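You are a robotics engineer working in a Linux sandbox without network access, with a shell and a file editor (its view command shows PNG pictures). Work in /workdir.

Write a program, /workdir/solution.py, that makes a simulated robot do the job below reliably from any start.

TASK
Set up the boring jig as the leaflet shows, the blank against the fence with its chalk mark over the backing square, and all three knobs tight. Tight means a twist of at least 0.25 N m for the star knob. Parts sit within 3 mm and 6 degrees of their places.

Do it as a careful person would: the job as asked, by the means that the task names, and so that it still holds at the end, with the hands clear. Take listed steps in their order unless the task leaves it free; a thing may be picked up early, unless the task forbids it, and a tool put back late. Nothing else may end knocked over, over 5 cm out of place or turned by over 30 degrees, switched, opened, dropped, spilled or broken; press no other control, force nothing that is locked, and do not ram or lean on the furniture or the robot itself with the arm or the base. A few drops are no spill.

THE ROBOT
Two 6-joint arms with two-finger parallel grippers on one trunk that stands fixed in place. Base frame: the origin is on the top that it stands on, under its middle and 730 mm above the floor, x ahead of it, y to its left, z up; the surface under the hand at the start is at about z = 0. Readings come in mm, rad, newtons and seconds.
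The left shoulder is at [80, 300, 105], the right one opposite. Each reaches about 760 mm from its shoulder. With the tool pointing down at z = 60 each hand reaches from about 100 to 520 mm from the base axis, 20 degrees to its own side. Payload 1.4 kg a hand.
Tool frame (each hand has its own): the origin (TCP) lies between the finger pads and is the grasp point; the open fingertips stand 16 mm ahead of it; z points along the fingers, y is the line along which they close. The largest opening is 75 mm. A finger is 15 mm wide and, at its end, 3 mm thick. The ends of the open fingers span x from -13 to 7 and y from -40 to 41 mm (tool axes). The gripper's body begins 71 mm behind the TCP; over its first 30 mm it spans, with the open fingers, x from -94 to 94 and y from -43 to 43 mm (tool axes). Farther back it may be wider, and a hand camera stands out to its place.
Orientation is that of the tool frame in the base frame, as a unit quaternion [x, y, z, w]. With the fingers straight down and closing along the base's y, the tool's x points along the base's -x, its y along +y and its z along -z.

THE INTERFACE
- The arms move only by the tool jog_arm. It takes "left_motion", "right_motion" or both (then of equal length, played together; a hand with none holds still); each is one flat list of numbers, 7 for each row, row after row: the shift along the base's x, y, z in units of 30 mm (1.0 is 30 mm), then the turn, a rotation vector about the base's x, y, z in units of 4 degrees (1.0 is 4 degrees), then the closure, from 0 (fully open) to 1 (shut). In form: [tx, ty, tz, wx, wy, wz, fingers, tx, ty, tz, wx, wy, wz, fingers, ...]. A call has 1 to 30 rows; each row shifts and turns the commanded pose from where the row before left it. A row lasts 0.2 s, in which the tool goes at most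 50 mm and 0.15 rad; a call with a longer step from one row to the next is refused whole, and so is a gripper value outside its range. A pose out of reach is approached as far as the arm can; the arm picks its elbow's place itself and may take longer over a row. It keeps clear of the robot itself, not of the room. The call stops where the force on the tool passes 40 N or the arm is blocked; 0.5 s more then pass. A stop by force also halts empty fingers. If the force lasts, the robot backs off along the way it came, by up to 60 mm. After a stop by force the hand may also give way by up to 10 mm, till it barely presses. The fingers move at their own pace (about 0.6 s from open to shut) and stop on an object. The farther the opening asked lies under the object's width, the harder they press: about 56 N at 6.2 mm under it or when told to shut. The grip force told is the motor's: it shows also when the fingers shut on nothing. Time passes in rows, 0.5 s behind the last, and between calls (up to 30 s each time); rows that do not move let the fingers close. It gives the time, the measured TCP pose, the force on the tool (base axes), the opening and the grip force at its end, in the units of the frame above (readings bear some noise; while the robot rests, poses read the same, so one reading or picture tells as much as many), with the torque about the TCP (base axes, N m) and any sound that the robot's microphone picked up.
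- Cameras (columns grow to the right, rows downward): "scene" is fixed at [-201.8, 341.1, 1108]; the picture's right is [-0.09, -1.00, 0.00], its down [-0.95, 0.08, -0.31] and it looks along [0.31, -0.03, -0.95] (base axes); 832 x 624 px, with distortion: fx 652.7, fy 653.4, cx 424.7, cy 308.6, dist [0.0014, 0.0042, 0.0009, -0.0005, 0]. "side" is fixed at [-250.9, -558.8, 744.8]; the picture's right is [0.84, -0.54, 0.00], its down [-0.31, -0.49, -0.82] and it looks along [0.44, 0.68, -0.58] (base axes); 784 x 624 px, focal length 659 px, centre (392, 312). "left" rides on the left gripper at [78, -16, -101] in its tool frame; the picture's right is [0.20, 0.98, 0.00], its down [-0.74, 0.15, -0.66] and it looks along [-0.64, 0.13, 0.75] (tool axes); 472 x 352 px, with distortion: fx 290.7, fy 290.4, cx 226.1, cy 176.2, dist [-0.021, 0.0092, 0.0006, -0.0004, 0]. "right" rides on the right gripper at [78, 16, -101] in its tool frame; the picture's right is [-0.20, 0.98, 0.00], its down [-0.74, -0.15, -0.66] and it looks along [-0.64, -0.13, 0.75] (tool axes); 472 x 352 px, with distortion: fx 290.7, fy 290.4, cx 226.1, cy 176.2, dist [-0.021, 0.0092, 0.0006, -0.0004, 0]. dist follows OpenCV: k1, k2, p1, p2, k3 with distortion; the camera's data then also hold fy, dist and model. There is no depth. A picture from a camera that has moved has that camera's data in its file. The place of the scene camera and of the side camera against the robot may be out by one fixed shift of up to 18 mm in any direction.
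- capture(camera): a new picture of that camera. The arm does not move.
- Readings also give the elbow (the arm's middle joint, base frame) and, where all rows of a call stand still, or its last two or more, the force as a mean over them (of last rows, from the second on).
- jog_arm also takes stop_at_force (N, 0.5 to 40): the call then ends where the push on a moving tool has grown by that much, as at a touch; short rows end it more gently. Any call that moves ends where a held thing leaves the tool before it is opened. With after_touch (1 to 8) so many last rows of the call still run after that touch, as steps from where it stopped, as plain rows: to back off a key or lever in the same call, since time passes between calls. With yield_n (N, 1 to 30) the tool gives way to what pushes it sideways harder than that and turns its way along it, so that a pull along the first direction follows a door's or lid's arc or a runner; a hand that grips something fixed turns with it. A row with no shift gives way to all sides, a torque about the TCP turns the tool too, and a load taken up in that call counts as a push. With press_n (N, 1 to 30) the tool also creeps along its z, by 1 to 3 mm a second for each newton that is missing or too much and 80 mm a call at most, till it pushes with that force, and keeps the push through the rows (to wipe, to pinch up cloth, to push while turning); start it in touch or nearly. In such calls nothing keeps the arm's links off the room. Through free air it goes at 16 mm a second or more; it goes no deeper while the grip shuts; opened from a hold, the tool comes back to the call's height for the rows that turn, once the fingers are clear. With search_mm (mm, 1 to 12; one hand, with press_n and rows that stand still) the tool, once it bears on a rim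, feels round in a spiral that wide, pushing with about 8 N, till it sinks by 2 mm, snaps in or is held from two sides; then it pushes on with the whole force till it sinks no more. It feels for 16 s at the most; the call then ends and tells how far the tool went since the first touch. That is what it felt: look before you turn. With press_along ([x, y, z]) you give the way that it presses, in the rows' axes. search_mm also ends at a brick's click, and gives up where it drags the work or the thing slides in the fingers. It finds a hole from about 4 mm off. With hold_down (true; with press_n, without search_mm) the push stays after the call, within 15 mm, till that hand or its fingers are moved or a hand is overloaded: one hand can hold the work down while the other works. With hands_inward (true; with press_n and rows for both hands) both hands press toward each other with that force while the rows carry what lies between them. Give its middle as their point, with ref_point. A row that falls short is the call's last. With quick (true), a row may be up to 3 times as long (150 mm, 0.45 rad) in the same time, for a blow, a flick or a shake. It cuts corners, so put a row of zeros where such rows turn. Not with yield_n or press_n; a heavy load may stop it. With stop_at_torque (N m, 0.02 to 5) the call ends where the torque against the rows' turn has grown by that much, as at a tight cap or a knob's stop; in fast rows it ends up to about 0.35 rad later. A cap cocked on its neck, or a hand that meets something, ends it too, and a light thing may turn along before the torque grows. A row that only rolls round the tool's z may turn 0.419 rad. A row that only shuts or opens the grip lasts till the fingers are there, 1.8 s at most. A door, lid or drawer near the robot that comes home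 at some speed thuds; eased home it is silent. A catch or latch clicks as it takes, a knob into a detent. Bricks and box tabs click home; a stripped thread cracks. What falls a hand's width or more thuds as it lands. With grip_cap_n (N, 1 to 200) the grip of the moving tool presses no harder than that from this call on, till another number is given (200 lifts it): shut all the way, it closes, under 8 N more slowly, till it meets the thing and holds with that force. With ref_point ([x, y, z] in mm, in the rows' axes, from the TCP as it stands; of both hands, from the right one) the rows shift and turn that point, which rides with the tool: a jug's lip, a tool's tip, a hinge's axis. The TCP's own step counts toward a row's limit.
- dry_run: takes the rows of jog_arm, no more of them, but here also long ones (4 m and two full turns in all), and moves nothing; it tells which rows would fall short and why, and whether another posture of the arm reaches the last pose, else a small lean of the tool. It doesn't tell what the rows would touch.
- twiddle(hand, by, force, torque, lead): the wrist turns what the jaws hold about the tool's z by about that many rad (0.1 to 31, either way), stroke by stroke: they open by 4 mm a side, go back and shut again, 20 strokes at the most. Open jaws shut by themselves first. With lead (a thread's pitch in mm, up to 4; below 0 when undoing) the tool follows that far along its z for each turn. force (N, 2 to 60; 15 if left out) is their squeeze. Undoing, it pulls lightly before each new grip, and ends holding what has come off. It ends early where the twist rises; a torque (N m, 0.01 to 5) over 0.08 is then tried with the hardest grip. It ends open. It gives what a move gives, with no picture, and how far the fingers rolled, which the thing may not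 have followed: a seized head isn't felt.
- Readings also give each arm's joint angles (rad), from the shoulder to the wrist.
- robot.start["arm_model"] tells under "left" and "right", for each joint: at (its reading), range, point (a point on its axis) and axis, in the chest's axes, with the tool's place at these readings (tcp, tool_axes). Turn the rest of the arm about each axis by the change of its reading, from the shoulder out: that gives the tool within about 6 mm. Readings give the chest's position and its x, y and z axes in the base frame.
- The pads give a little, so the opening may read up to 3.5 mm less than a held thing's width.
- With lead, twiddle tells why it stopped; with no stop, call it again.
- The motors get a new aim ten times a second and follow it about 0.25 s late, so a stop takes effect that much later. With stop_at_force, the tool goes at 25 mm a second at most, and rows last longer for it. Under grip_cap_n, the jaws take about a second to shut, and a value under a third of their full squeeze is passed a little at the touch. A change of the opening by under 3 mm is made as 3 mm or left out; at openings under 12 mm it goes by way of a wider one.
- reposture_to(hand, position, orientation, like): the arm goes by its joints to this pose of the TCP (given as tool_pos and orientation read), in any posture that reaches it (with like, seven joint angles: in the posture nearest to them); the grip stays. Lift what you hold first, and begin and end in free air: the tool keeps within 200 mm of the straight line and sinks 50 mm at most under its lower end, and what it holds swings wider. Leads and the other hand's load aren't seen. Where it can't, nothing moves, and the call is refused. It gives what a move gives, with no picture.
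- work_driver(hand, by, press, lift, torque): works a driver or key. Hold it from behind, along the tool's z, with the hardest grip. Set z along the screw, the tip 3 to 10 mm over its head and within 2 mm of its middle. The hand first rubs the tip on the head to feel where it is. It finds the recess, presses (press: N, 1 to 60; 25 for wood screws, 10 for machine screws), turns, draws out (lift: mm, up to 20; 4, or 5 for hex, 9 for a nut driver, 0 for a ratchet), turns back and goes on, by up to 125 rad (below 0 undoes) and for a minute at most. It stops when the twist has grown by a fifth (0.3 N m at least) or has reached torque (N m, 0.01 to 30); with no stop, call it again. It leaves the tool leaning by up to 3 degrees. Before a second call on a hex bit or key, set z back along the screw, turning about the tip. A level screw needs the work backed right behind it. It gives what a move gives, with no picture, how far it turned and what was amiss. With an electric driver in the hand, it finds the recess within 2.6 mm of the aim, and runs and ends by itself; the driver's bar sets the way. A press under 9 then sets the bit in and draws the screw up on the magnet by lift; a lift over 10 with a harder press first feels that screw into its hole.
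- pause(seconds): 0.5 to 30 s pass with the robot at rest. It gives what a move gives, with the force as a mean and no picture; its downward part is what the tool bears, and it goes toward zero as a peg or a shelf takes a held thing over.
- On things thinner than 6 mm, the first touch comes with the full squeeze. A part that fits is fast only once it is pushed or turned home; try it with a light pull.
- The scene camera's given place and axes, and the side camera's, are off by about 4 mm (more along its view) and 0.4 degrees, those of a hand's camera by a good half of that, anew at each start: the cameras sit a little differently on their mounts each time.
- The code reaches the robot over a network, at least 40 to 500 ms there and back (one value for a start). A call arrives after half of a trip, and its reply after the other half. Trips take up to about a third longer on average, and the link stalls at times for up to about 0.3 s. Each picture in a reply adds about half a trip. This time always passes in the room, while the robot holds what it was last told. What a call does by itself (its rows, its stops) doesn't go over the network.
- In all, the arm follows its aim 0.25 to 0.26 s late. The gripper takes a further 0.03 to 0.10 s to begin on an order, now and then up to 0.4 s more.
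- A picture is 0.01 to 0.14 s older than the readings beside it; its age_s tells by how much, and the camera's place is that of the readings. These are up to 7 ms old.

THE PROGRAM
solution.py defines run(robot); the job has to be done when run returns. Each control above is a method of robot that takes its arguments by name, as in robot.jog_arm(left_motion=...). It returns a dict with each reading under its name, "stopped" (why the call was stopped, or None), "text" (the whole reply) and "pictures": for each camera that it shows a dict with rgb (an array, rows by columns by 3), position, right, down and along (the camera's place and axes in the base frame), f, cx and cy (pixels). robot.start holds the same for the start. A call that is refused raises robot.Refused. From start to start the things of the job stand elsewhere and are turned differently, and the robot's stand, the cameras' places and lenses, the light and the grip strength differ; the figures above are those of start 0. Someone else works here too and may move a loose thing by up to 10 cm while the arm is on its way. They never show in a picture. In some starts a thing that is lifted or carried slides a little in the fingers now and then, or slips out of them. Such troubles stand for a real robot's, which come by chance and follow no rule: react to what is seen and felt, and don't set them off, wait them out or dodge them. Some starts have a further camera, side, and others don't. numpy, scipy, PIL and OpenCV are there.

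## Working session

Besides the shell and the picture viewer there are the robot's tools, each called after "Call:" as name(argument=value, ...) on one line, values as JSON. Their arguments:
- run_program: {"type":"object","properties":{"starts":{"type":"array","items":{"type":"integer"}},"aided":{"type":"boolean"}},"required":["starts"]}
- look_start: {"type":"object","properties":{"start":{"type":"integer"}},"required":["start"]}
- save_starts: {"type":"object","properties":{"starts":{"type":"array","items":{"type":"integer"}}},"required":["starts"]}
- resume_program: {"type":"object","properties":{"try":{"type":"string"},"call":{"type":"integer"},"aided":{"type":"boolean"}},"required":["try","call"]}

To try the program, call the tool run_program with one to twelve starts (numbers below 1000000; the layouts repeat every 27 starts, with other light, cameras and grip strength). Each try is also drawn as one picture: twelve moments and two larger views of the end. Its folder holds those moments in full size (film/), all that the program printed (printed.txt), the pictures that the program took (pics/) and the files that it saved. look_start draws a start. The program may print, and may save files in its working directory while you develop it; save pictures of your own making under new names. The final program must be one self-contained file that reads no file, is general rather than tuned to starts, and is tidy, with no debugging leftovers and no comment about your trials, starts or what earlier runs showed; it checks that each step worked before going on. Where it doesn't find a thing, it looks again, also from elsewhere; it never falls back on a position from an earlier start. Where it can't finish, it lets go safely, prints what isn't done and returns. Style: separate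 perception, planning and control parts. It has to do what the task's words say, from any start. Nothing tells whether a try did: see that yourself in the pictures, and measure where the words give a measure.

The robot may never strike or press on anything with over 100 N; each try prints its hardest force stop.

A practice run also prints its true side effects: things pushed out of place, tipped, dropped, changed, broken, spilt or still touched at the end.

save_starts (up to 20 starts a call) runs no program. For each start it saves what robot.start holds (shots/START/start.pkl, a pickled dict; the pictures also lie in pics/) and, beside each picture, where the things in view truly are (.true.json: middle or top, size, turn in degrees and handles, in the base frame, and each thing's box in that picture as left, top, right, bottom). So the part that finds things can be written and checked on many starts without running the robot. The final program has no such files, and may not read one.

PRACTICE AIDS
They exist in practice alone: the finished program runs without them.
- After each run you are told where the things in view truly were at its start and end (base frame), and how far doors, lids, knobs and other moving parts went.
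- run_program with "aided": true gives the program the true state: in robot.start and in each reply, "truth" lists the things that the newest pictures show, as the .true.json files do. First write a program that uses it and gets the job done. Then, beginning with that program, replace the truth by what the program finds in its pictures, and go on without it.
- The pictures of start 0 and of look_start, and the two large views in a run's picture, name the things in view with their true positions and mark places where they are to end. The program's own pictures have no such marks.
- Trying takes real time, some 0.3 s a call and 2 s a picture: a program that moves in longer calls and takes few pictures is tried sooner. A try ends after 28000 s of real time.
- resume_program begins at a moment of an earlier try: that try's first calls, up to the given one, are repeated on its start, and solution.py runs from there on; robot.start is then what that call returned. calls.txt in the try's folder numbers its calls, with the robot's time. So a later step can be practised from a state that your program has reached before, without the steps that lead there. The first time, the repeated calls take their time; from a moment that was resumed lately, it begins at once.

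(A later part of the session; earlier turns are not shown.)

```bash
cd /workdir; cat src/4_vision.py src/5_search.py
```

```text
# ======================================================================================
# Perception: pictures and shape fitting
# ======================================================================================

def camera_pose(picture):
    """The camera's pose as the robot reports it."""
    axes = np.array([picture["right"], picture["down"], picture["along"]]).T
    return pose(Rotation.from_matrix(axes).as_matrix(), picture["position"])


class View:
    """A picture with its camera's pose and a mask of what the robot hides in it."""

    def __init__(self, picture, T):
        self.rgb = picture["rgb"]
        self.focal = np.array([picture["f"], picture.get("fy", picture["f"])])
        self.centre = np.array([picture["cx"], picture["cy"]])
        self.lens = picture.get("dist", np.zeros(5))
        self.T = T
        self.tone = cv2.GaussianBlur(np.sqrt(self.rgb.astype(np.float32) / 255), (0, 0), 0.7)
        self.hidden = np.zeros(self.rgb.shape[:2], np.uint8)
        self.bench_colour = np.zeros(3)

    @property
    def eye(self):
        return self.T[:3, 3]

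    def depth(self, points):
        return (points - self.eye) @ self.T[:3, 2]

    def scale(self, point):
        """Pixels per mm at a point."""
        return self.focal[0] / max(self.depth(point), 20)

    def pixels(self, points):
        local = (points - self.eye) @ self.T[:3, :3]
        x, y = np.moveaxis(local[..., :2] / np.maximum(local[..., 2:], 1), -1, 0)
        x, y = np.clip(x, -4, 4), np.clip(y, -4, 4)
        k1, k2, p1, p2 = self.lens[:4]
        r2 = np.minimum(x * x + y * y, 2)
        radial = 1 + k1 * r2 + k2 * r2 * r2
        bent = np.stack([x * radial + 2 * p1 * x * y + p2 * (r2 + 2 * x * x),
                         y * radial + p1 * (r2 + 2 * y * y) + 2 * p2 * x * y], -1)
        return bent * self.focal + self.centre

    def point_at(self, uv, z):
        """The point at height z that shows at pixel uv."""
        aim = np.array(uv, float)
        for _ in range(3):
            ray = self.T[:3, :3] @ np.r_[(aim - self.centre) / self.focal, 1]
            aim += uv - self.pixels(self.eye + 100 * ray)
        return self.eye + ray * (z - self.eye[2]) / min(ray[2], -1e-3)

    def shows(self, uv):
        """Whether the pixels lie in the picture and are not hidden by the robot."""
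        rows, columns = self.hidden.shape
        u, v = np.round(uv[..., 0]).astype(int), np.round(uv[..., 1]).astype(int)
        inside = (u >= 2) & (v >= 2) & (u < columns - 2) & (v < rows - 2)
        return inside & (self.hidden[np.clip(v, 0, rows - 1), np.clip(u, 0, columns - 1)] == 0)

    def paint(self, image, points, grow=0, origin=(0, 0)):
        """Marks the outline of a convex set of points in an image, grown by some pixels."""
        points = points[self.depth(points) > 5]
        if len(points) > 2:
            hull = cv2.convexHull(np.round((self.pixels(points) - origin) * 8).astype(np.int32))
            cv2.fillConvexPoly(image, hull, 1, shift=3)
            if grow >= 1:
                cv2.polylines(image, [hull], True, 1, 2 * round(grow), shift=3)

    def hide_solids(self, solids, margin):
        for solid in solids:
            self.paint(self.hidden, solid.corners, margin * self.scale(solid.corners.mean(0)))

    def hide_balls(self, spheres, margin):
        for *centre, radius in spheres:
            centre = np.array(centre)
            if self.depth(centre) > radius + 20:
                u, v = self.pixels(centre)
                cv2.circle(self.hidden, (round(u), round(v)), round((radius + margin) * self.scale(centre)), 1, -1)

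    def without(self, things, others=()):
        """A copy in which the edges of known things are hidden too, so that they cannot be taken for another's."""
        view = copy.copy(self)
        marks = np.zeros_like(self.hidden)
        for thing in things:
            u, v = np.round(visible_edges(self, thing.kind.shape, thing.T, others, 1)[1]).astype(int).T
            marks[v, u] = 1
        view.hidden = self.hidden | cv2.dilate(marks, np.ones((4, 4), np.uint8))
        return view


def sample(image, uv):
    uv = uv.astype(np.float32)
    return cv2.remap(image, uv[..., 0], uv[..., 1], cv2.INTER_LINEAR, borderMode=cv2.BORDER_REPLICATE)


def visible_edges(view, shape, T, others=(), spacing=3.0):
    """The shape's edge samples that the view shows: points in the shape, pixels and pixel normals."""
    eye = apply(inverse(T), view.eye)
    edges = shape.edges(eye)
    edges = edges[::max(1, round(spacing / (1.5 * view.scale(T[:3, 3]))))]
    points = apply(T, edges[:, :3])
    uv = view.pixels(points)
    keep = view.shows(uv) & (view.depth(points) > 20)
    edges, points, uv = edges[keep], points[keep], uv[keep]
    keep = np.ones(len(edges), bool)
    for solid in shape.solids:
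        keep &= ~solid.hides(eye, edges[:, :3])
    for solid in others:
        keep &= ~solid.hides(view.eye, points)
    edges, points, uv = edges[keep], points[keep], uv[keep]
    along = unit(view.pixels(points + 0.2 * edges[:, 3:] @ T[:3, :3].T) - uv)
    return edges[:, :3], uv, np.c_[along[:, 1], -along[:, 0]]


def nearest_edges(view, uv, normals, reach):
    """For each sample: how far along its normal the picture's likeliest edge lies, and its contrast."""
    offsets = np.arange(-reach - 1, reach + 1.01, 0.5)
    line = uv[:, None] + offsets[:, None] * normals[:, None]
    across = np.c_[-normals[:, 1], normals[:, 0]][:, None]
    profile = sum(sample(view.tone, line + side * across) for side in (-1.2, 0, 1.2)) / 3
    slope = np.linalg.norm(profile[:, 2:] - profile[:, :-2], axis=2)
    inner, offsets = slope[:, 1:-1], offsets[2:-2]
    peaks = (inner >= slope[:, 2:]) & (inner > slope[:, :-2]) & view.shows(line[:, 2:-2])
    merit = peaks * inner * np.exp(-0.5 * (offsets / (0.7 * reach)) ** 2)
    best, rows = merit.argmax(1), np.arange(len(uv))
    before, peak, after = (slope[rows, best + k] for k in range(3))
    fine = 0.25 * (before - after) / np.minimum(before - 2 * peak + after, -1e-6)
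    return offsets[best] + np.clip(fine, -0.5, 0.5), np.where(merit.max(1) > 0, peak, 0)


@dataclass
class Fit:
    """A fitted pose, the share of its edges that the pictures bear out, and the pictures' information on it."""
    T: np.ndarray
    support: float = 0.
    count: int = 0
    information: np.ndarray = field(default_factory=lambda: np.zeros((6, 6)))


def belief(turns, shifts, axes=np.eye(3)):
    """The information matrix of a pose known to so many degrees and mm about and along the given axes."""
    frame = np.kron(np.eye(2), axes)
    return frame @ np.diag(np.r_[np.multiply(turns, DEG), shifts] ** -2.) @ frame.T


def fit_shape(views, shape, T, prior, others=(), reaches=(6, 4, 3, 2, 2), expected=None):
    """Moves the shape from T until its edges lie on those of the pictures; the prior holds it near expected."""
    expected = T if expected is None else expected
    for reach in reaches:
        matches = []
        for view in views:
            points, uv, normals = visible_edges(view, shape, T, others)
            if len(points):
                offsets, contrast = nearest_edges(view, uv, normals, reach)
                trust = contrast ** 2 / (contrast ** 2 + 0.02 ** 2)
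                matches.append((view, points, uv + offsets[:, None] * normals, normals, trust))
        if not matches:
            return Fit(T)
        for _ in range(3):
            slopes, misses, weights = [], [], []
            for view, points, targets, normals, trust in matches:
                world = apply(T, points)
                local = (world - view.eye) @ view.T[:3, :3]
                gain = normals * view.focal / local[:, 2:]
                pull = np.c_[gain, -(gain * local[:, :2]).sum(1) / local[:, 2]] @ view.T[:3, :3].T
                miss = ((targets - view.pixels(world)) * normals).sum(1)
                slopes.append(np.hstack([np.cross(world - T[:3, 3], pull), pull]))
                misses.append(miss)
                weights.append(trust / (1 + (miss / (0.35 * reach)) ** 2) ** 2)
            slopes, misses, weights = np.vstack(slopes), np.concatenate(misses), np.concatenate(weights)
            worth = 4 * weights * min(1, 60 / len(weights))  # neighbouring samples share their errors
            information = slopes.T @ (slopes * worth[:, None])
            pull = slopes.T @ (worth * misses) - prior @ difference(T, expected)
            T = nudged(T, np.linalg.solve(information + prior, pull))
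    return Fit(T, weights.mean(), len(weights), information)
# ======================================================================================
# Perception: finding things
# ======================================================================================

def log_colour(tone):
    """Warmth (red over blue), tint (both over green) and lightness of square-root encoded pixels, as logs."""
    red, green, blue = np.moveaxis(np.log(tone ** 2 * 255 + 4), -1, 0)
    return np.stack([red - blue, red + blue - 2 * green, green], -1)


def colour_odds(colours, colour, gloss=0.22):
    """How well bench-relative colours agree with one colour; shade makes a surface darker and warmer."""
    warmth, tint, light = np.moveaxis(colours - colour, -1, 0)
    shade = np.maximum(-light, 0)
    spread = (((warmth - 0.12 * shade) / (0.055 + 0.15 * abs(colour[0]) + 0.04 * shade)) ** 2
              + (tint / (0.03 + 0.2 * abs(colour[1]))) ** 2 + (light / np.where(light < 0, 0.4, gloss)) ** 2)
    return (1 + spread / 8) ** -4


def likeness(colours, kind):
    """From 0 to 1: how sure it is that bench-relative colours belong to the kind."""
    odds = colour_odds(colours, kind.colour, 0.7 if kind is WASHER else 0.22)
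    return odds / (odds + colour_odds(colours, (0, 0, 0)) + 0.06)


def bench_colour(view, covered):
    """The colour of the bench top where the given solids leave it bare, or None if too little of it shows."""
    grid = np.stack(np.meshgrid(np.arange(0, 500, 8.), np.arange(-800, 800, 8.), [0.]), -1).reshape(-1, 3)
    grid = grid[view.shows(view.pixels(grid)) & (view.depth(grid) > 50)]
    for solid in covered:
        grid = grid[~solid.hides(view.eye, grid, skin=-8)]
    if len(grid) < 150:
        return None
    colours = log_colour(sample(cv2.blur(view.tone, (5, 5)), view.pixels(grid)[:, None])[:, 0])
    middle = np.median(colours, axis=0)
    for width in (0.14, 0.07, 0.04):
        near = np.linalg.norm((colours - middle) * (1, 1, 0.1), axis=1) < width
        middle = np.median(colours[near], axis=0) if near.any() else middle
    return middle


class Overhead:
    """A part of a picture redrawn on a level plane, where a thing's top keeps its shape wherever it lies."""

    def __init__(self, view, centre, extent, z, cell):
        self.view, self.z, self.cell = view, z, cell
        counts = np.ceil(np.broadcast_to(extent, 2) / cell).astype(int)
        self.corner = np.asarray(centre[:2]) - counts * cell
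        xs, ys = (self.corner[k] + cell * np.arange(2 * counts[k] + 1) for k in (0, 1))
        points = np.stack(np.meshgrid(xs, ys, [z]), -1)[:, :, 0]
        uv = view.pixels(points)
        blur = 0.4 * cell * view.scale(np.r_[centre[:2], z])
        self.shown = view.shows(uv) & (view.depth(points) > 20)
        self.tone = sample(cv2.GaussianBlur(view.tone, (0, 0), blur) if blur > 0.6 else view.tone, uv)

    def cells(self, points):
        """Where the sight lines to the points cross the plane, in cells."""
        rays = points - self.view.eye
        crossing = self.view.eye[:2] + rays[:, :2] * (self.z - self.view.eye[2]) / np.minimum(rays[:, 2:], -5)
        return (crossing - self.corner) / self.cell

    def cover(self, solids):
        """A mask of the cells in which the solids show."""
        mask = np.zeros(self.shown.shape, np.uint8)
        for solid in solids:
            outline = np.round(np.clip(self.cells(solid.corners), -2000, 2000) * 8).astype(np.int32)
            cv2.fillConvexPoly(mask, cv2.convexHull(outline), 1, shift=3)
        return mask

    def features(self, kind, others):
        """Three layers: likeness to the kind's colour, and the direction of edges as a doubled angle."""
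        gx, gy = cv2.Sobel(self.tone, -1, 1, 0) / 4, cv2.Sobel(self.tone, -1, 0, 1) / 4
        energy = (gx * gx + gy * gy).sum(2) + 0.04 ** 2
        alike = likeness(log_colour(self.tone) - self.view.bench_colour, kind)
        layers = np.dstack([alike, (gx * gx - gy * gy).sum(2) / energy, 2 * (gx * gy).sum(2) / energy])
        layers[~self.shown] = (0.2, 0, 0)
        layers[cv2.dilate(self.cover(others), np.ones((3, 3), np.uint8)) > 0] = 0
        return cv2.GaussianBlur(layers.astype(np.float32), (0, 0), 0.7)

    def template(self, shape, T):
        """What the shape at T should give in the feature layers, and the cell of the template's corner."""
        spread = self.cells(apply(T, shape.corners))
        low = np.floor(spread.min(0)).astype(int) - 5
        size = np.ceil(spread.max(0)).astype(int) + 6 - low
        inside = np.zeros(size[::-1], np.uint8)
        for solid in shape.solids:
            outline = np.round((self.cells(apply(T, solid.corners)) - low) * 8).astype(np.int32)
            cv2.fillConvexPoly(inside, cv2.convexHull(outline), 1, shift=3)
        core = cv2.erode(inside, np.ones((3, 3), np.uint8))
        ring = cv2.dilate(inside, np.ones((7, 7), np.uint8)) - inside
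        layers = np.zeros((*inside.shape, 3), np.float32)
        layers[..., 0] = core / max(core.sum(), 1) - ring / ring.sum()
        eye = apply(inverse(T), self.view.eye)
        edges = shape.edges(eye)[::max(1, int(self.cell / 1.5))]
        for solid in shape.solids:
            edges = edges[~solid.hides(eye, edges[:, :3])]
        at = self.cells(apply(T, edges[:, :3]))
        dx, dy = unit(self.cells(apply(T, edges[:, :3] + 0.2 * edges[:, 3:])) - at).T
        u, v = np.round(at - low).astype(int).T
        np.add.at(layers[..., 1:], (v, u), np.c_[dy * dy - dx * dx, -2 * dx * dy] / len(edges))
        return layers, low


def search_cell(kind):
    """The cell size of an overhead picture that suits the kind."""
    length, width = np.sort(np.ptp(kind.shape.corners, axis=0))[:0:-1]
    return float(np.clip(np.sqrt(length * width) / 22, 1.3, 8))


def resting_poses(kind, rest, at, floor=0., yaws=None):
    """The poses of a kind in one of its rests at a place, in steps of yaw that a search can tell apart."""
    R, height = rest
    upright = abs(R[2, 2]) > 0.99
    step = min(1.6 * search_cell(kind) / kind.shape.radius, 20 * DEG)
    if upright and not kind.folds:
        yaws = [0.]
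    elif yaws is None:
        span = 2 * np.pi / (kind.folds if upright else 1)
        yaws = np.linspace(0, span, int(span / step) + 1, endpoint=False)
    else:
        yaws = np.linspace(*yaws, int((yaws[1] - yaws[0]) / step) + 2)
    spins = [0.] if upright or kind.folds < 6 else [0., np.pi / kind.folds]
    return [pose(rot_z(yaw) @ R @ rot_z(spin), (*at[:2], floor + height)) for yaw in yaws for spin in spins]


def best_matches(view, kind, poses, radius, count=1, others=(), by_colour=1.):
    """Slides each of the poses by up to the radius and gives the best (score, pose) pairs, apart from each other."""
    shape, first, cell = kind.shape, poses[0], search_cell(kind)
    top = apply(first, shape.corners)[:, 2].max()
    z = top if abs(first[2, 2]) > 0.99 and kind is not BASE else first[2, 3]
    slide = np.ceil(np.broadcast_to(radius, 2) / cell).astype(int)
    slant = np.linalg.norm(first[:2, 3] - view.eye[:2]) / max(view.eye[2] - top, 30)
    border = shape.radius + min(1.5 * top * slant, 2 * shape.radius) + 8 * cell
    plane = Overhead(view, first[:3, 3], slide * cell + border, z, cell)
    features = plane.features(kind, others) * np.float32([by_colour, 1, 1])
    maps = np.zeros((len(poses), *(2 * slide[::-1] + 1)), np.float32)
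    for i, T in enumerate(poses):
        if np.abs(plane.cells(apply(T, shape.corners)) - plane.cells(T[None, :3, 3])).max() < border / cell - 7:
            template, low = plane.template(shape, T)
            (u0, v0), (u1, v1) = low - slide, low + slide + template.shape[1::-1]
            if min(u0, v0) >= 0 and u1 <= features.shape[1] and v1 <= features.shape[0]:
                maps[i] = cv2.matchTemplate(features[v0:v1, u0:u1], template, cv2.TM_CCORR)
    which, scores = maps.argmax(0), maps.max(0)
    found = []
    for _ in range(count):
        v, u = np.unravel_index(scores.argmax(), scores.shape)
        found.append((float(scores[v, u]), shifted(poses[which[v, u]], np.r_[((u, v) - slide) * cell, 0])))
        cv2.circle(scores, (int(u), int(v)), int(0.8 * shape.radius / cell), -1., -1)
    return found


def colour_contrast(view, kind, T, others=()):
    """How much more the shape's area has the kind's colour than its surroundings, and the share of it in view."""
    inside, covered = np.zeros_like(view.hidden), np.zeros_like(view.hidden)
    for solid in kind.shape.solids:
        view.paint(inside, apply(T, solid.corners))
    for solid in others:
        view.paint(covered, solid.corners)
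    area = cv2.contourArea(cv2.convexHull(view.pixels(apply(T, kind.shape.corners)).astype(np.float32)))
    width = int(np.clip(np.sqrt(area) / 8, 2, 8))
    ring = cv2.dilate(inside, np.ones((2 * width + 1,) * 2, np.uint8)) > cv2.dilate(inside, np.ones((3, 3), np.uint8))
    open_ = (view.hidden == 0) & (covered == 0)
    inside = (inside > 0) & open_
    if inside.sum() < 10:
        return 0., 0.
    means = [likeness(log_colour(view.tone[part]) - view.bench_colour, kind).sum() / max(part.sum(), 1)
             for part in (inside, ring & open_)]
    return means[0] - 0.7 * means[1], min(inside.sum() / area, 1.)


@dataclass
class Sighting:
    """A thing as one picture shows it; merit runs from 0 (not there) to about 1."""
    T: np.ndarray
    merit: float
    support: float
    contrast: float
    share: float


def confirm(view, kind, T, prior, others=()):
    """Fits the kind near T and rates how well the picture bears it out."""
    reach = np.clip(2 * search_cell(kind) * view.scale(T[:3, 3]), 3, 8)
    fit = fit_shape([view], kind.shape, T, prior, others, (reach, 0.7 * reach, 2.5, 2, 2))
    contrast, share = colour_contrast(view, kind, fit.T, others)
    merit = fit.support / 0.7 * np.clip(contrast / 0.55, 0, 1.2) * min(1, 0.3 + 1.4 * share)
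    return Sighting(fit.T, merit, fit.support, contrast, share)
```

```bash
cd /workdir; cat src/6_calibration.py src/7_eyes.py
```

```text
# ======================================================================================
# Perception: where the hand truly is
# ======================================================================================

FINGER_CORNERS = np.array([(5.8, 0.15, 16.45), (6.65, 2.65, 16.4), (6.85, 7.45, -11.25), (7, 23.75, -50.7),
                           (-5.6, -0.1, 15.35), (-45.3, 1.6, -31)])


def finger_outline(opening, origin):
    """The edges of the open fingers that their camera sees, as a shape about the given point of the tool."""
    marks = []
    for side in (1, -1):
        corners = FINGER_CORNERS * (1, side, 1) + (0, side * opening / 2, 0) - origin
        for a, b, start, end in ((1, 2, .12, .88), (2, 3, .12, .88), (0, 1, .2, .8), (4, 5, .06, .8), (0, 4, .25, .8)):
            edge = corners[b] - corners[a]
            marks.append(line_edges(corners[a] + start * edge, corners[a] + end * edge, 1))
    return Shape([], marks)


def camera_mount(shots):
    """The camera's true pose in the tool frame, from where the open fingers show in its pictures."""
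    mount = shots[0].mount
    fingers = finger_outline(np.mean([shot.opening for shot in shots]), mount[:3, 3])
    views = [View(shot.picture, mount) for shot in shots]
    origin = pose(at=mount[:3, 3])
    fits = [fit_shape(views, fingers, shifted(origin, mount[:3, :2] @ start), belief((.25,) * 3, (2.5,) * 3),
                      reaches=(8, 6, 4, 3, 2.5, 2.5), expected=origin)
            for start in ((0, 0), (3, 0), (-3, 0), (0, 3), (0, -3))]
    best = max(fits, key=lambda fit: fit.support)
    log('mount', best.support, show(inverse(origin) @ best.T))  #DEV
    return origin @ inverse(best.T) @ mount


@dataclass
class Shot:
    """A hand camera's picture with the arm's state at that time."""
    picture: dict
    joints: np.ndarray
    opening: float
    mount: np.ndarray


class ArmModel:
    """Maps joint readings to the true poses of the links, the tool and its camera.

    Its errors are: joint offsets, sag of four joints under the hand's weight, the tool's turn and shift
    on the wrist, and the shift of the whole arm.
    """
    SPREAD = np.r_[np.full(6, 2.5 * DEG), np.full(4, 0.004), np.full(3, 0.4 * DEG), np.full(3, 3.), np.full(3, 5.)]
    USUAL = np.r_[np.zeros(8), 0.006, 0.006, np.zeros(9)]
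    SWING_PLAY = 0.13 * DEG

    def __init__(self, sign):
        self.sign = sign
        self.errors = self.USUAL.copy()
        self.mount = None
        self.calibrated = False

    def bend(self, q, errors):
        """What the true joint angles exceed the readings by."""
        frames = link_frames(q, self.sign)
        weight = apply(frames[5], (10, 0, 80))
        axes = [frames[1][:3, 1], frames[2][:3, 1], frames[3][:3, 1], -self.sign * frames[4][:3, 0]]
        levers = [axis @ np.cross(weight - frame[:3, 3], -UP) for axis, frame in zip(axes, frames[1:5])]
        return errors[:6] + np.r_[0, errors[6:10] * (np.array(levers) - (300, 230, 0, 0)) / 100, 0]

    def frames(self, q, errors=None):
        errors = self.errors if errors is None else errors
        frames = [shifted(frame, errors[16:]) for frame in link_frames(q + self.bend(q, errors), self.sign)]
        return frames[:6] + [frames[6] @ pose(turn(errors[10:13]), errors[13:16])]

    def tool(self, q):
        return self.frames(q)[6]

    def joints_for(self, T):
        """The readings at which the tool truly is at T, or None if the arm cannot get there."""
        flange = shifted(T @ inverse(pose(turn(self.errors[10:13]), self.errors[13:16])), -self.errors[16:])
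        q = solve_joints(flange, self.sign)
        if joint_room(q) < -0.05:
            return None
        q = q - self.bend(q - self.errors[:6], self.errors)
        return q if joint_room(q) > 0.012 else None

    def calibrate(self, sightings, base, freedom):
        """Fits the errors to (joints, camera pose used, fit of the base) and gives the base's pose.

        The base lies level at its known height; freedom tells how well its x, y and yaw are known.
        """
        noise = np.diag(np.r_[np.full(3, 0.13 * DEG), np.full(3, 0.35)] ** 2)
        weights = [np.linalg.cholesky(np.linalg.inv(np.linalg.inv(fit.information + 1e-6 * np.eye(6)) + noise)).T
                   for _, _, fit in sightings]

        def base_at(x):
            return nudged(base, np.r_[0, 0, x[2], x[0], x[1], 0])

        def misfit(x):
            terms = [(x[3:] - self.USUAL) / self.SPREAD, x[:3] / freedom]
            for (q, used, fit), weight in zip(sightings, weights):
                camera = self.frames(q, x[3:])[6] @ self.mount
                terms.append(weight @ difference(used @ inverse(camera) @ base_at(x[:3]), fit.T))
            return np.concatenate(terms)

        scale = np.r_[freedom, self.SPREAD]
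        start = least_squares(misfit, np.r_[np.zeros(3), self.errors], x_scale=scale, max_nfev=6).x
        result = least_squares(misfit, start, x_scale=scale, loss="soft_l1", f_scale=2, max_nfev=10)
        self.errors = result.x[3:]
        log('calibrate', len(sightings), result.cost, np.degrees(self.errors[:6]), self.errors[6:10] * 1000, np.degrees(self.errors[10:13]), self.errors[13:])  #DEV
        return base_at(result.x[:3])
# ======================================================================================
# Perception: keeping the world up to date
# ======================================================================================

STOCK = {BOARD: 1, FENCE: 1, BLANK: 1, HOLDER: 1, BAR: 1, SQUARE: 1, HEEL: 1, KNOB: 3, PIN: 2, WASHER: 2}
FACING_ROBOT = (-110 * DEG, -70 * DEG)


def yaw_of(T):
    return np.arctan2(T[1, 0], T[0, 0])


def levelled(T, z):
    return pose(rot_z(yaw_of(T)), (*T[:2, 3], z))


def resting(kind, leeway=30):
    """The prior of a thing at rest; a small thing's size in a picture tells its height too poorly to count."""
    return belief((.15, .15, leeway), (leeway, leeway, 1.5 if kind.shape.radius > 45 else 0.1))


def detect(view, kind, centre, radius, count, others=(), floor=0., rest=0, yaws=None, prior=None):
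    """Sightings of a kind in one of its rests within a radius of a place, the best first."""
    found = []
    rest, prior = kind.rests[rest], resting(kind) if prior is None else prior
    for score, T in best_matches(view, kind, resting_poses(kind, rest, centre, floor, yaws), radius, count, others):
        if score > 0.25:
            near = (yaw_of(T) - 0.12, yaw_of(T) + 0.12) if kind.shape.radius > 40 and kind is not BLANK else yaws
            poses = resting_poses(kind, rest, T[:3, 3], floor, near)
            starts = [best_matches(view, kind, poses, 4 * search_cell(kind) + 6, 1, others, by_colour)[0][1]
                      for by_colour in (1., 0.15)]  # a shadow can pass for a part of the thing by its colour
            starts = starts if np.abs(starts[0] - starts[1]).max() > 1e-6 else starts[:1]
            found.append(max((confirm(view, kind, T, prior, others) for T in starts), key=lambda seen: seen.merit))
    return sorted(found, key=lambda sighting: -sighting.merit)


class Eyes:
    """Takes pictures and keeps the world in step with them."""

    def __init__(self, robot, arms, world):
        self.robot, self.arms, self.world = robot, arms, world
        self.fixed_cameras = [name for name in ("scene", "side") if name in robot.start["pictures"]]
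        self.corrections = {}
        self.bench_colours = {}

    def picture(self, camera):
        return self.robot.capture(camera=camera)["pictures"][camera]

    def balance(self, camera, view):
        big = [solid for thing in self.world.things if thing.kind.shape.radius > 45 for solid in thing.solids()[:1]]
        colour = bench_colour(view, big + self.world.walls)
        if colour is not None:
            self.bench_colours[camera] = colour
        view.bench_colour = self.bench_colours.get(camera, log_colour(view.tone).mean((0, 1)))

    def hide_arm(self, view, arm):
        frames, margin = arm.model.frames(arm.joints), 4 if arm.model.calibrated else 12
        view.hide_balls(arm_balls(frames, arm.sign), margin)
        view.hide_solids([solid.moved(frames[6]) for solid in finger_solids(arm.opening) + [PALM]], margin + 4)

    def fixed_view(self, camera, picture=None):
        picture = picture or self.picture(camera)
        view = View(picture, self.corrections.get(camera, np.eye(4)) @ camera_pose(picture))
        for arm in self.arms:
            self.hide_arm(view, arm)
        view.hide_solids(STAND, 8)
        self.balance(camera, view)
        return view

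    def shot(self, arm):
        picture = self.picture(arm.side)
        return Shot(picture, arm.joints, arm.opening, inverse(arm.read_pose) @ camera_pose(picture))

    def hand_view(self, arm, shot=None):
        shot = shot or self.shot(arm)
        tool = arm.model.tool(shot.joints)
        view = View(shot.picture, tool @ arm.model.mount)
        view.hide_solids([solid.moved(tool) for solid in finger_solids(shot.opening) + [PALM]], 0.7)
        view.hide_solids(STAND, 0)
        self.balance(arm.side, view)
        return view

    def register(self, camera, view, seen):
        """Corrects a fixed camera's pose so that the base seen in it falls on the known base."""
        correction = self.world.base.T @ inverse(seen)
        self.corrections[camera] = correction @ self.corrections.get(camera, np.eye(4))
        view.T = correction @ view.T

    def base_in(self, view, near=None):
        """The base as a fixed camera sees it, or None."""
        centre, radius = ((280, 150), (180, 600)) if near is None else (near[:3, 3], 45)
        found = detect(view, BASE, centre, radius, 5 if near is None else 1, self.world.fitted(), BASE_FEET,
                       yaws=FACING_ROBOT, prior=belief((.05, .05, 30), (30, 30, 10)))
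        return found[0].T if found and found[0].merit > 0.6 and found[0].support > 0.45 else None

    def find_leaflet(self, views):
        base, others = self.world.base.T, self.world.base.solids()[:1]
        found = [sighting for view in views
                 for sighting in detect(view, LEAFLET, base[:3, 3] + (310, 0, 0), (80, 170), 4, others, LEAFLET_FOOT,
                                        1, FACING_ROBOT, belief((.05, .05, 30), (30, 30, 1)))]
        best = max(found, key=lambda sighting: sighting.support * min(1, 0.5 + sighting.share), default=None)
        if best:
            log('leaflet', best.support, best.share, show(best.T))  #DEV
            self.world.things = [thing for thing in self.world.things if thing.kind is not LEAFLET]
            self.world.things.append(Thing(LEAFLET, best.T))

    def note(self, kind, sighting):
        """Enters a sighting as a new loose thing, or as news of one that was known there."""
        inner = np.ptp(kind.shape.corners[:, :2], axis=0).min()
        same = [thing for thing in self.world.things if thing.kind is kind and distance(thing.T, sighting.T) < 0.9 * inner]
        if any(thing.seat is not None or thing.merit > sighting.merit for thing in same):
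            return
        thing = same[0] if same else Thing(kind, sighting.T)
        thing.T, thing.merit = sighting.T, sighting.merit
        self.world.things += [] if same else [thing]
        for spare in sorted(self.world.loose(kind), key=lambda thing: -thing.merit)[self.wanted(kind):]:
            self.world.forget(spare)
        self.world.forget_within(thing)

    def wanted(self, kind):
        return STOCK[kind] - sum(thing.kind is kind and thing.seat is not None for thing in self.world.things)

    def missing(self):
        return [kind for kind in STOCK if len(self.world.loose(kind)) < self.wanted(kind)]

    def search_on(self, view, kind, floor, at, radius, count, rest=0, prior=None, sought=None):
        """Sightings of a kind on the top at one height; what is known for sure is not taken for it."""
        world = self.world
        ground = BASE if floor > COLLAR_TOP else BOARD if floor > 0 else None
        sure = [thing for thing in world.things if thing is not sought and (
            thing.seat is not None or (thing.kind not in (ground, HOLDER) and thing.merit > 0.8
                                       and thing.kind.shape.radius > kind.shape.radius))]
        others = [solid for thing in sure if thing.seat is None or thing.kind is not SQUARE for solid in thing.solids()]
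        if ground is BASE:
            view = view.without(world.jig())
        return [sighting for sighting in detect(view, kind, at, radius, count, others, floor, rest, prior=prior)
                if kind is BOARD or -3 < floor - world.floors(sighting.T[:3, 3], 5)[0] < 12
                or floor == 0 and len(world.floors(sighting.T[:3, 3], -5)) == 1]

    def scan(self, view, kinds, centre=None, radius=(310, 480), thorough=False):
        """Looks all over a picture for things of some kinds; if thorough, in every rest and on every top."""
        world = self.world
        centre = world.base.T[:3, 3] + (0, 30, 0) if centre is None else centre
        for kind in kinds:
            boards = [board.T[:3, 3] for board in world.loose(BOARD)]
            places = [(0., centre, radius)] if thorough or kind is not WASHER else []
            places += [(COLLAR_TOP, at, 85) for at in boards if kind is WASHER]
            places += [(BOARD_TOP, at, 85) for at in boards if kind is KNOB or (thorough and kind.shape.radius < 70)]
            places += [(BASE_HEIGHT, world.base.T[:3, 3], (90, 150))] if thorough and kind not in (BOARD, HOLDER) else []
            for rest, place in itertools.product(range(len(kind.rests) if thorough else 1), places):
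                for sighting in self.search_on(view, kind, *place, STOCK[kind] + 2, rest):
                    if sighting.merit > (0.6 if thorough else 0.45):
                        self.note(kind, sighting)

    def track_base(self, view, loosely=False, hidden_by=()):
        """Fits the base in a hand camera's picture, starting from where it was last."""
        world = self.world
        others = world.solids(world.base) + list(hidden_by)
        level = levelled(world.base.T, BASE_HEIGHT)
        prior = belief((.25, .25, 2), (4, 4, .8))
        fit = fit_shape([view], BASE.shape, level, prior, others, (7, 5, 3, 2, 2))
        if fit.support < 0.5 or loosely:
            for sighting in detect(view, BASE, level[:3, 3], 110 if loosely else 30, 2, others, BASE_FEET,
                                   yaws=(yaw_of(level) - 0.3, yaw_of(level) + 0.3)):
                again = fit_shape([view], BASE.shape, sighting.T, prior, others, (7, 5, 3, 2, 2),
                                  levelled(sighting.T, BASE_HEIGHT))
                fit = max(fit, again, key=lambda f: f.support * min(1, f.count / 150))
        good = fit.support > 0.4 and fit.count > 60
        log('  base', good, fit.support, fit.count, np.r_[(fit.T - world.base.T)[:3, 3], np.degrees(turn_of(fit.T[:3, :3] @ rot_z(np.pi / 2)))])  #DEV
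        if good:
            world.set_base(fit.T)
        return good

    def first_base_fit(self, view, rough):
        """Fits the base in the picture of a hand whose pose is still in doubt."""
        base, others = self.world.base.T, self.world.fitted()
        prior = belief((4, 4, 10), (40, 40, 20))
        doubts = [(0, 0, 0)]
        if rough:
            doubts = itertools.product((0, -4 * DEG, 4 * DEG), (0, -4 * DEG, 4 * DEG), (0, -14, 14))
        fits, camera = [], view.T
        for roll, pitch, height in doubts:
            view.T = nudged(camera, np.array([roll, pitch, 0, 0, 0, height]))
            poses = resting_poses(BASE, BASE.rests[0], base[:3, 3], BASE_FEET, (yaw_of(base) - 0.1, yaw_of(base) + 0.1))
            T = best_matches(view, BASE, poses, 60 if rough else 24)[0][1]
            moved = [solid.moved(T @ inverse(base)) for solid in others]
            fit = fit_shape([view], BASE.shape, T, prior, moved, (12, 9, 6, 4, 3, 2, 2))
            fits.append((view.T, fit))
            if fit.support > 0.62 and fit.count > 200:
                break
        return max(fits, key=lambda pair: pair[1].support * min(1, pair[1].count / 200))

    def calibrate(self, arm, shots):
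        """Fits an arm's model to its pictures of the base; tells whether enough of them showed it."""
        world = self.world
        first = not any(other.model.calibrated for other in self.arms)
        start = levelled(world.base.T, BASE_HEIGHT)
        freedom = np.array([8, 8, 0.5 * DEG]) if first else np.array([0.3, 0.3, 0.05 * DEG])
        arm.model.mount = camera_mount(shots)
        sightings = {}
        for again in (False, True):
            for i, shot in enumerate(shots):
                if i not in sightings:
                    used, fit = self.first_base_fit(self.hand_view(arm, shot), len(sightings) < 2 and not again)
                    log('  calibration view', i, fit.support, fit.count, show(fit.T))  #DEV
                    if fit.support > 0.5 and fit.count > 100:
                        sightings[i] = (shot.joints, used, fit)
                        world.set_base(arm.model.calibrate(list(sightings.values()), start, freedom))
        keep('calibration_' + arm.side, [(q, used, fit.T, fit.information) for q, used, fit in sightings.values()], arm.model.mount, world.base.T)  #DEV
        correction = world.base.T @ inverse(start)
        for thing in world.things:
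            if thing is not world.base and thing.seat is None:
                thing.T = correction @ thing.T
        self.corrections = {camera: correction @ T for camera, T in self.corrections.items()}
        arm.model.calibrated = len(sightings) >= 4
        return arm.model.calibrated

    def examine(self, view, thing, radius):
        """The best sighting of a loose thing near where it is thought to be, in any of its rests, or None."""
        kind, at = thing.kind, thing.T[:3, 3]
        floors = self.world.floors(at, radius)
        if kind is WASHER and BOARD_TOP in floors:
            floors = [COLLAR_TOP] + floors
        prior = belief((12, 12, 30), (30, 30, 2)) if kind is KNOB else resting(kind)
        found = [confirm(view, kind, thing.T, prior)] if kind.shape.radius > 45 and kind is not BLANK else []
        for rest in range(len(kind.rests)):
            for floor in floors:
                found += self.search_on(view, kind, floor, at, radius, 1 if radius < 40 else 2, rest, prior, thing)
            found.sort(key=lambda sighting: -sighting.merit - 0.1 * (abs(sighting.T[2, 3] - at[2]) < 4))
            if found and found[0].merit > 0.85 and found[0].support > 0.6:
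                break
        log('  examine', kind.name, np.array([(s.merit, s.support, s.contrast) for s in found[:2]]).ravel(), np.r_[difference(nearest_alike(kind, found[0].T, thing.T), thing.T)[3:], np.degrees(difference(nearest_alike(kind, found[0].T, thing.T), thing.T)[:3])] if found else '')  #DEV
        return found[0] if found and found[0].merit > 0.4 and found[0].support > 0.42 else None

    def in_hand(self, view, arm):
        """Fits the held thing: close to where it was in the fingers, unless the picture shows that it has slid."""
        tool, shape = arm.tool, arm.load.kind.shape
        expected, axes = tool @ arm.held, tool[:3, :3]
        view = view.without(self.world.jig(), [solid.moved(expected) for solid in shape.solids])
        fit = fit_shape([view], shape, expected, belief((.3, .5, .3), (.5, .3, .4), axes), reaches=(4, 3, 2, 2))
        log('  in hand', fit.support, fit.count, axes.T @ difference(fit.T, expected)[3:], np.degrees(axes.T @ difference(fit.T, expected)[:3]))  #DEV
        if fit.support > 0.58 and distance(fit.T, expected) < 1:
            return fit

        def worth(option):
            return option.support * min(1, option.count / max(fit.count, 1))

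        starts = [tool @ nudged(arm.held, np.array([0, tilt * DEG, 0, dx, 0, dz]))
                  for dx, dz, tilt in itertools.product((0, -4, 4), (0, -3, 3, 7), (0, -7, 7, -16, 16))]
        slid = max((fit_shape([view], shape, start, belief((.4, 5, .4), (2, .3, 2), axes), reaches=(6, 4, 2.5, 2, 2))
                    for start in starts), key=lambda option: worth(option) - 0.3 * np.linalg.norm(difference(option.T, expected)[:3]))
        log('  or slid', slid.support, slid.count, axes.T @ difference(slid.T, expected)[3:], np.degrees(axes.T @ difference(slid.T, expected)[:3]))  #DEV
        return slid if worth(slid) > fit.support + 0.13 else fit

    def refine(self, view, thing, prior, start=None):
        """Fits a thing close to where it is thought to be."""
        others = [solid for other in self.world.things if other is not thing and other.kind is not BASE
                  and (other.kind is not WASHER or thing.kind is not FENCE) for solid in other.solids()]
        if thing.seat is not None and thing.kind in (SQUARE, PIN, HEEL):
            others.append(self.world.base.solids()[0].moved(pose(at=-UP * 0.5)))
        fit = fit_shape([view], thing.kind.shape, thing.T if start is None else start, prior, others, (6, 4, 3, 2, 2))
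        log('  refine', thing.kind.name, fit.support, fit.count, np.r_[difference(fit.T, thing.T)[3:], np.degrees(difference(fit.T, thing.T)[:3])])  #DEV
        return fit
```

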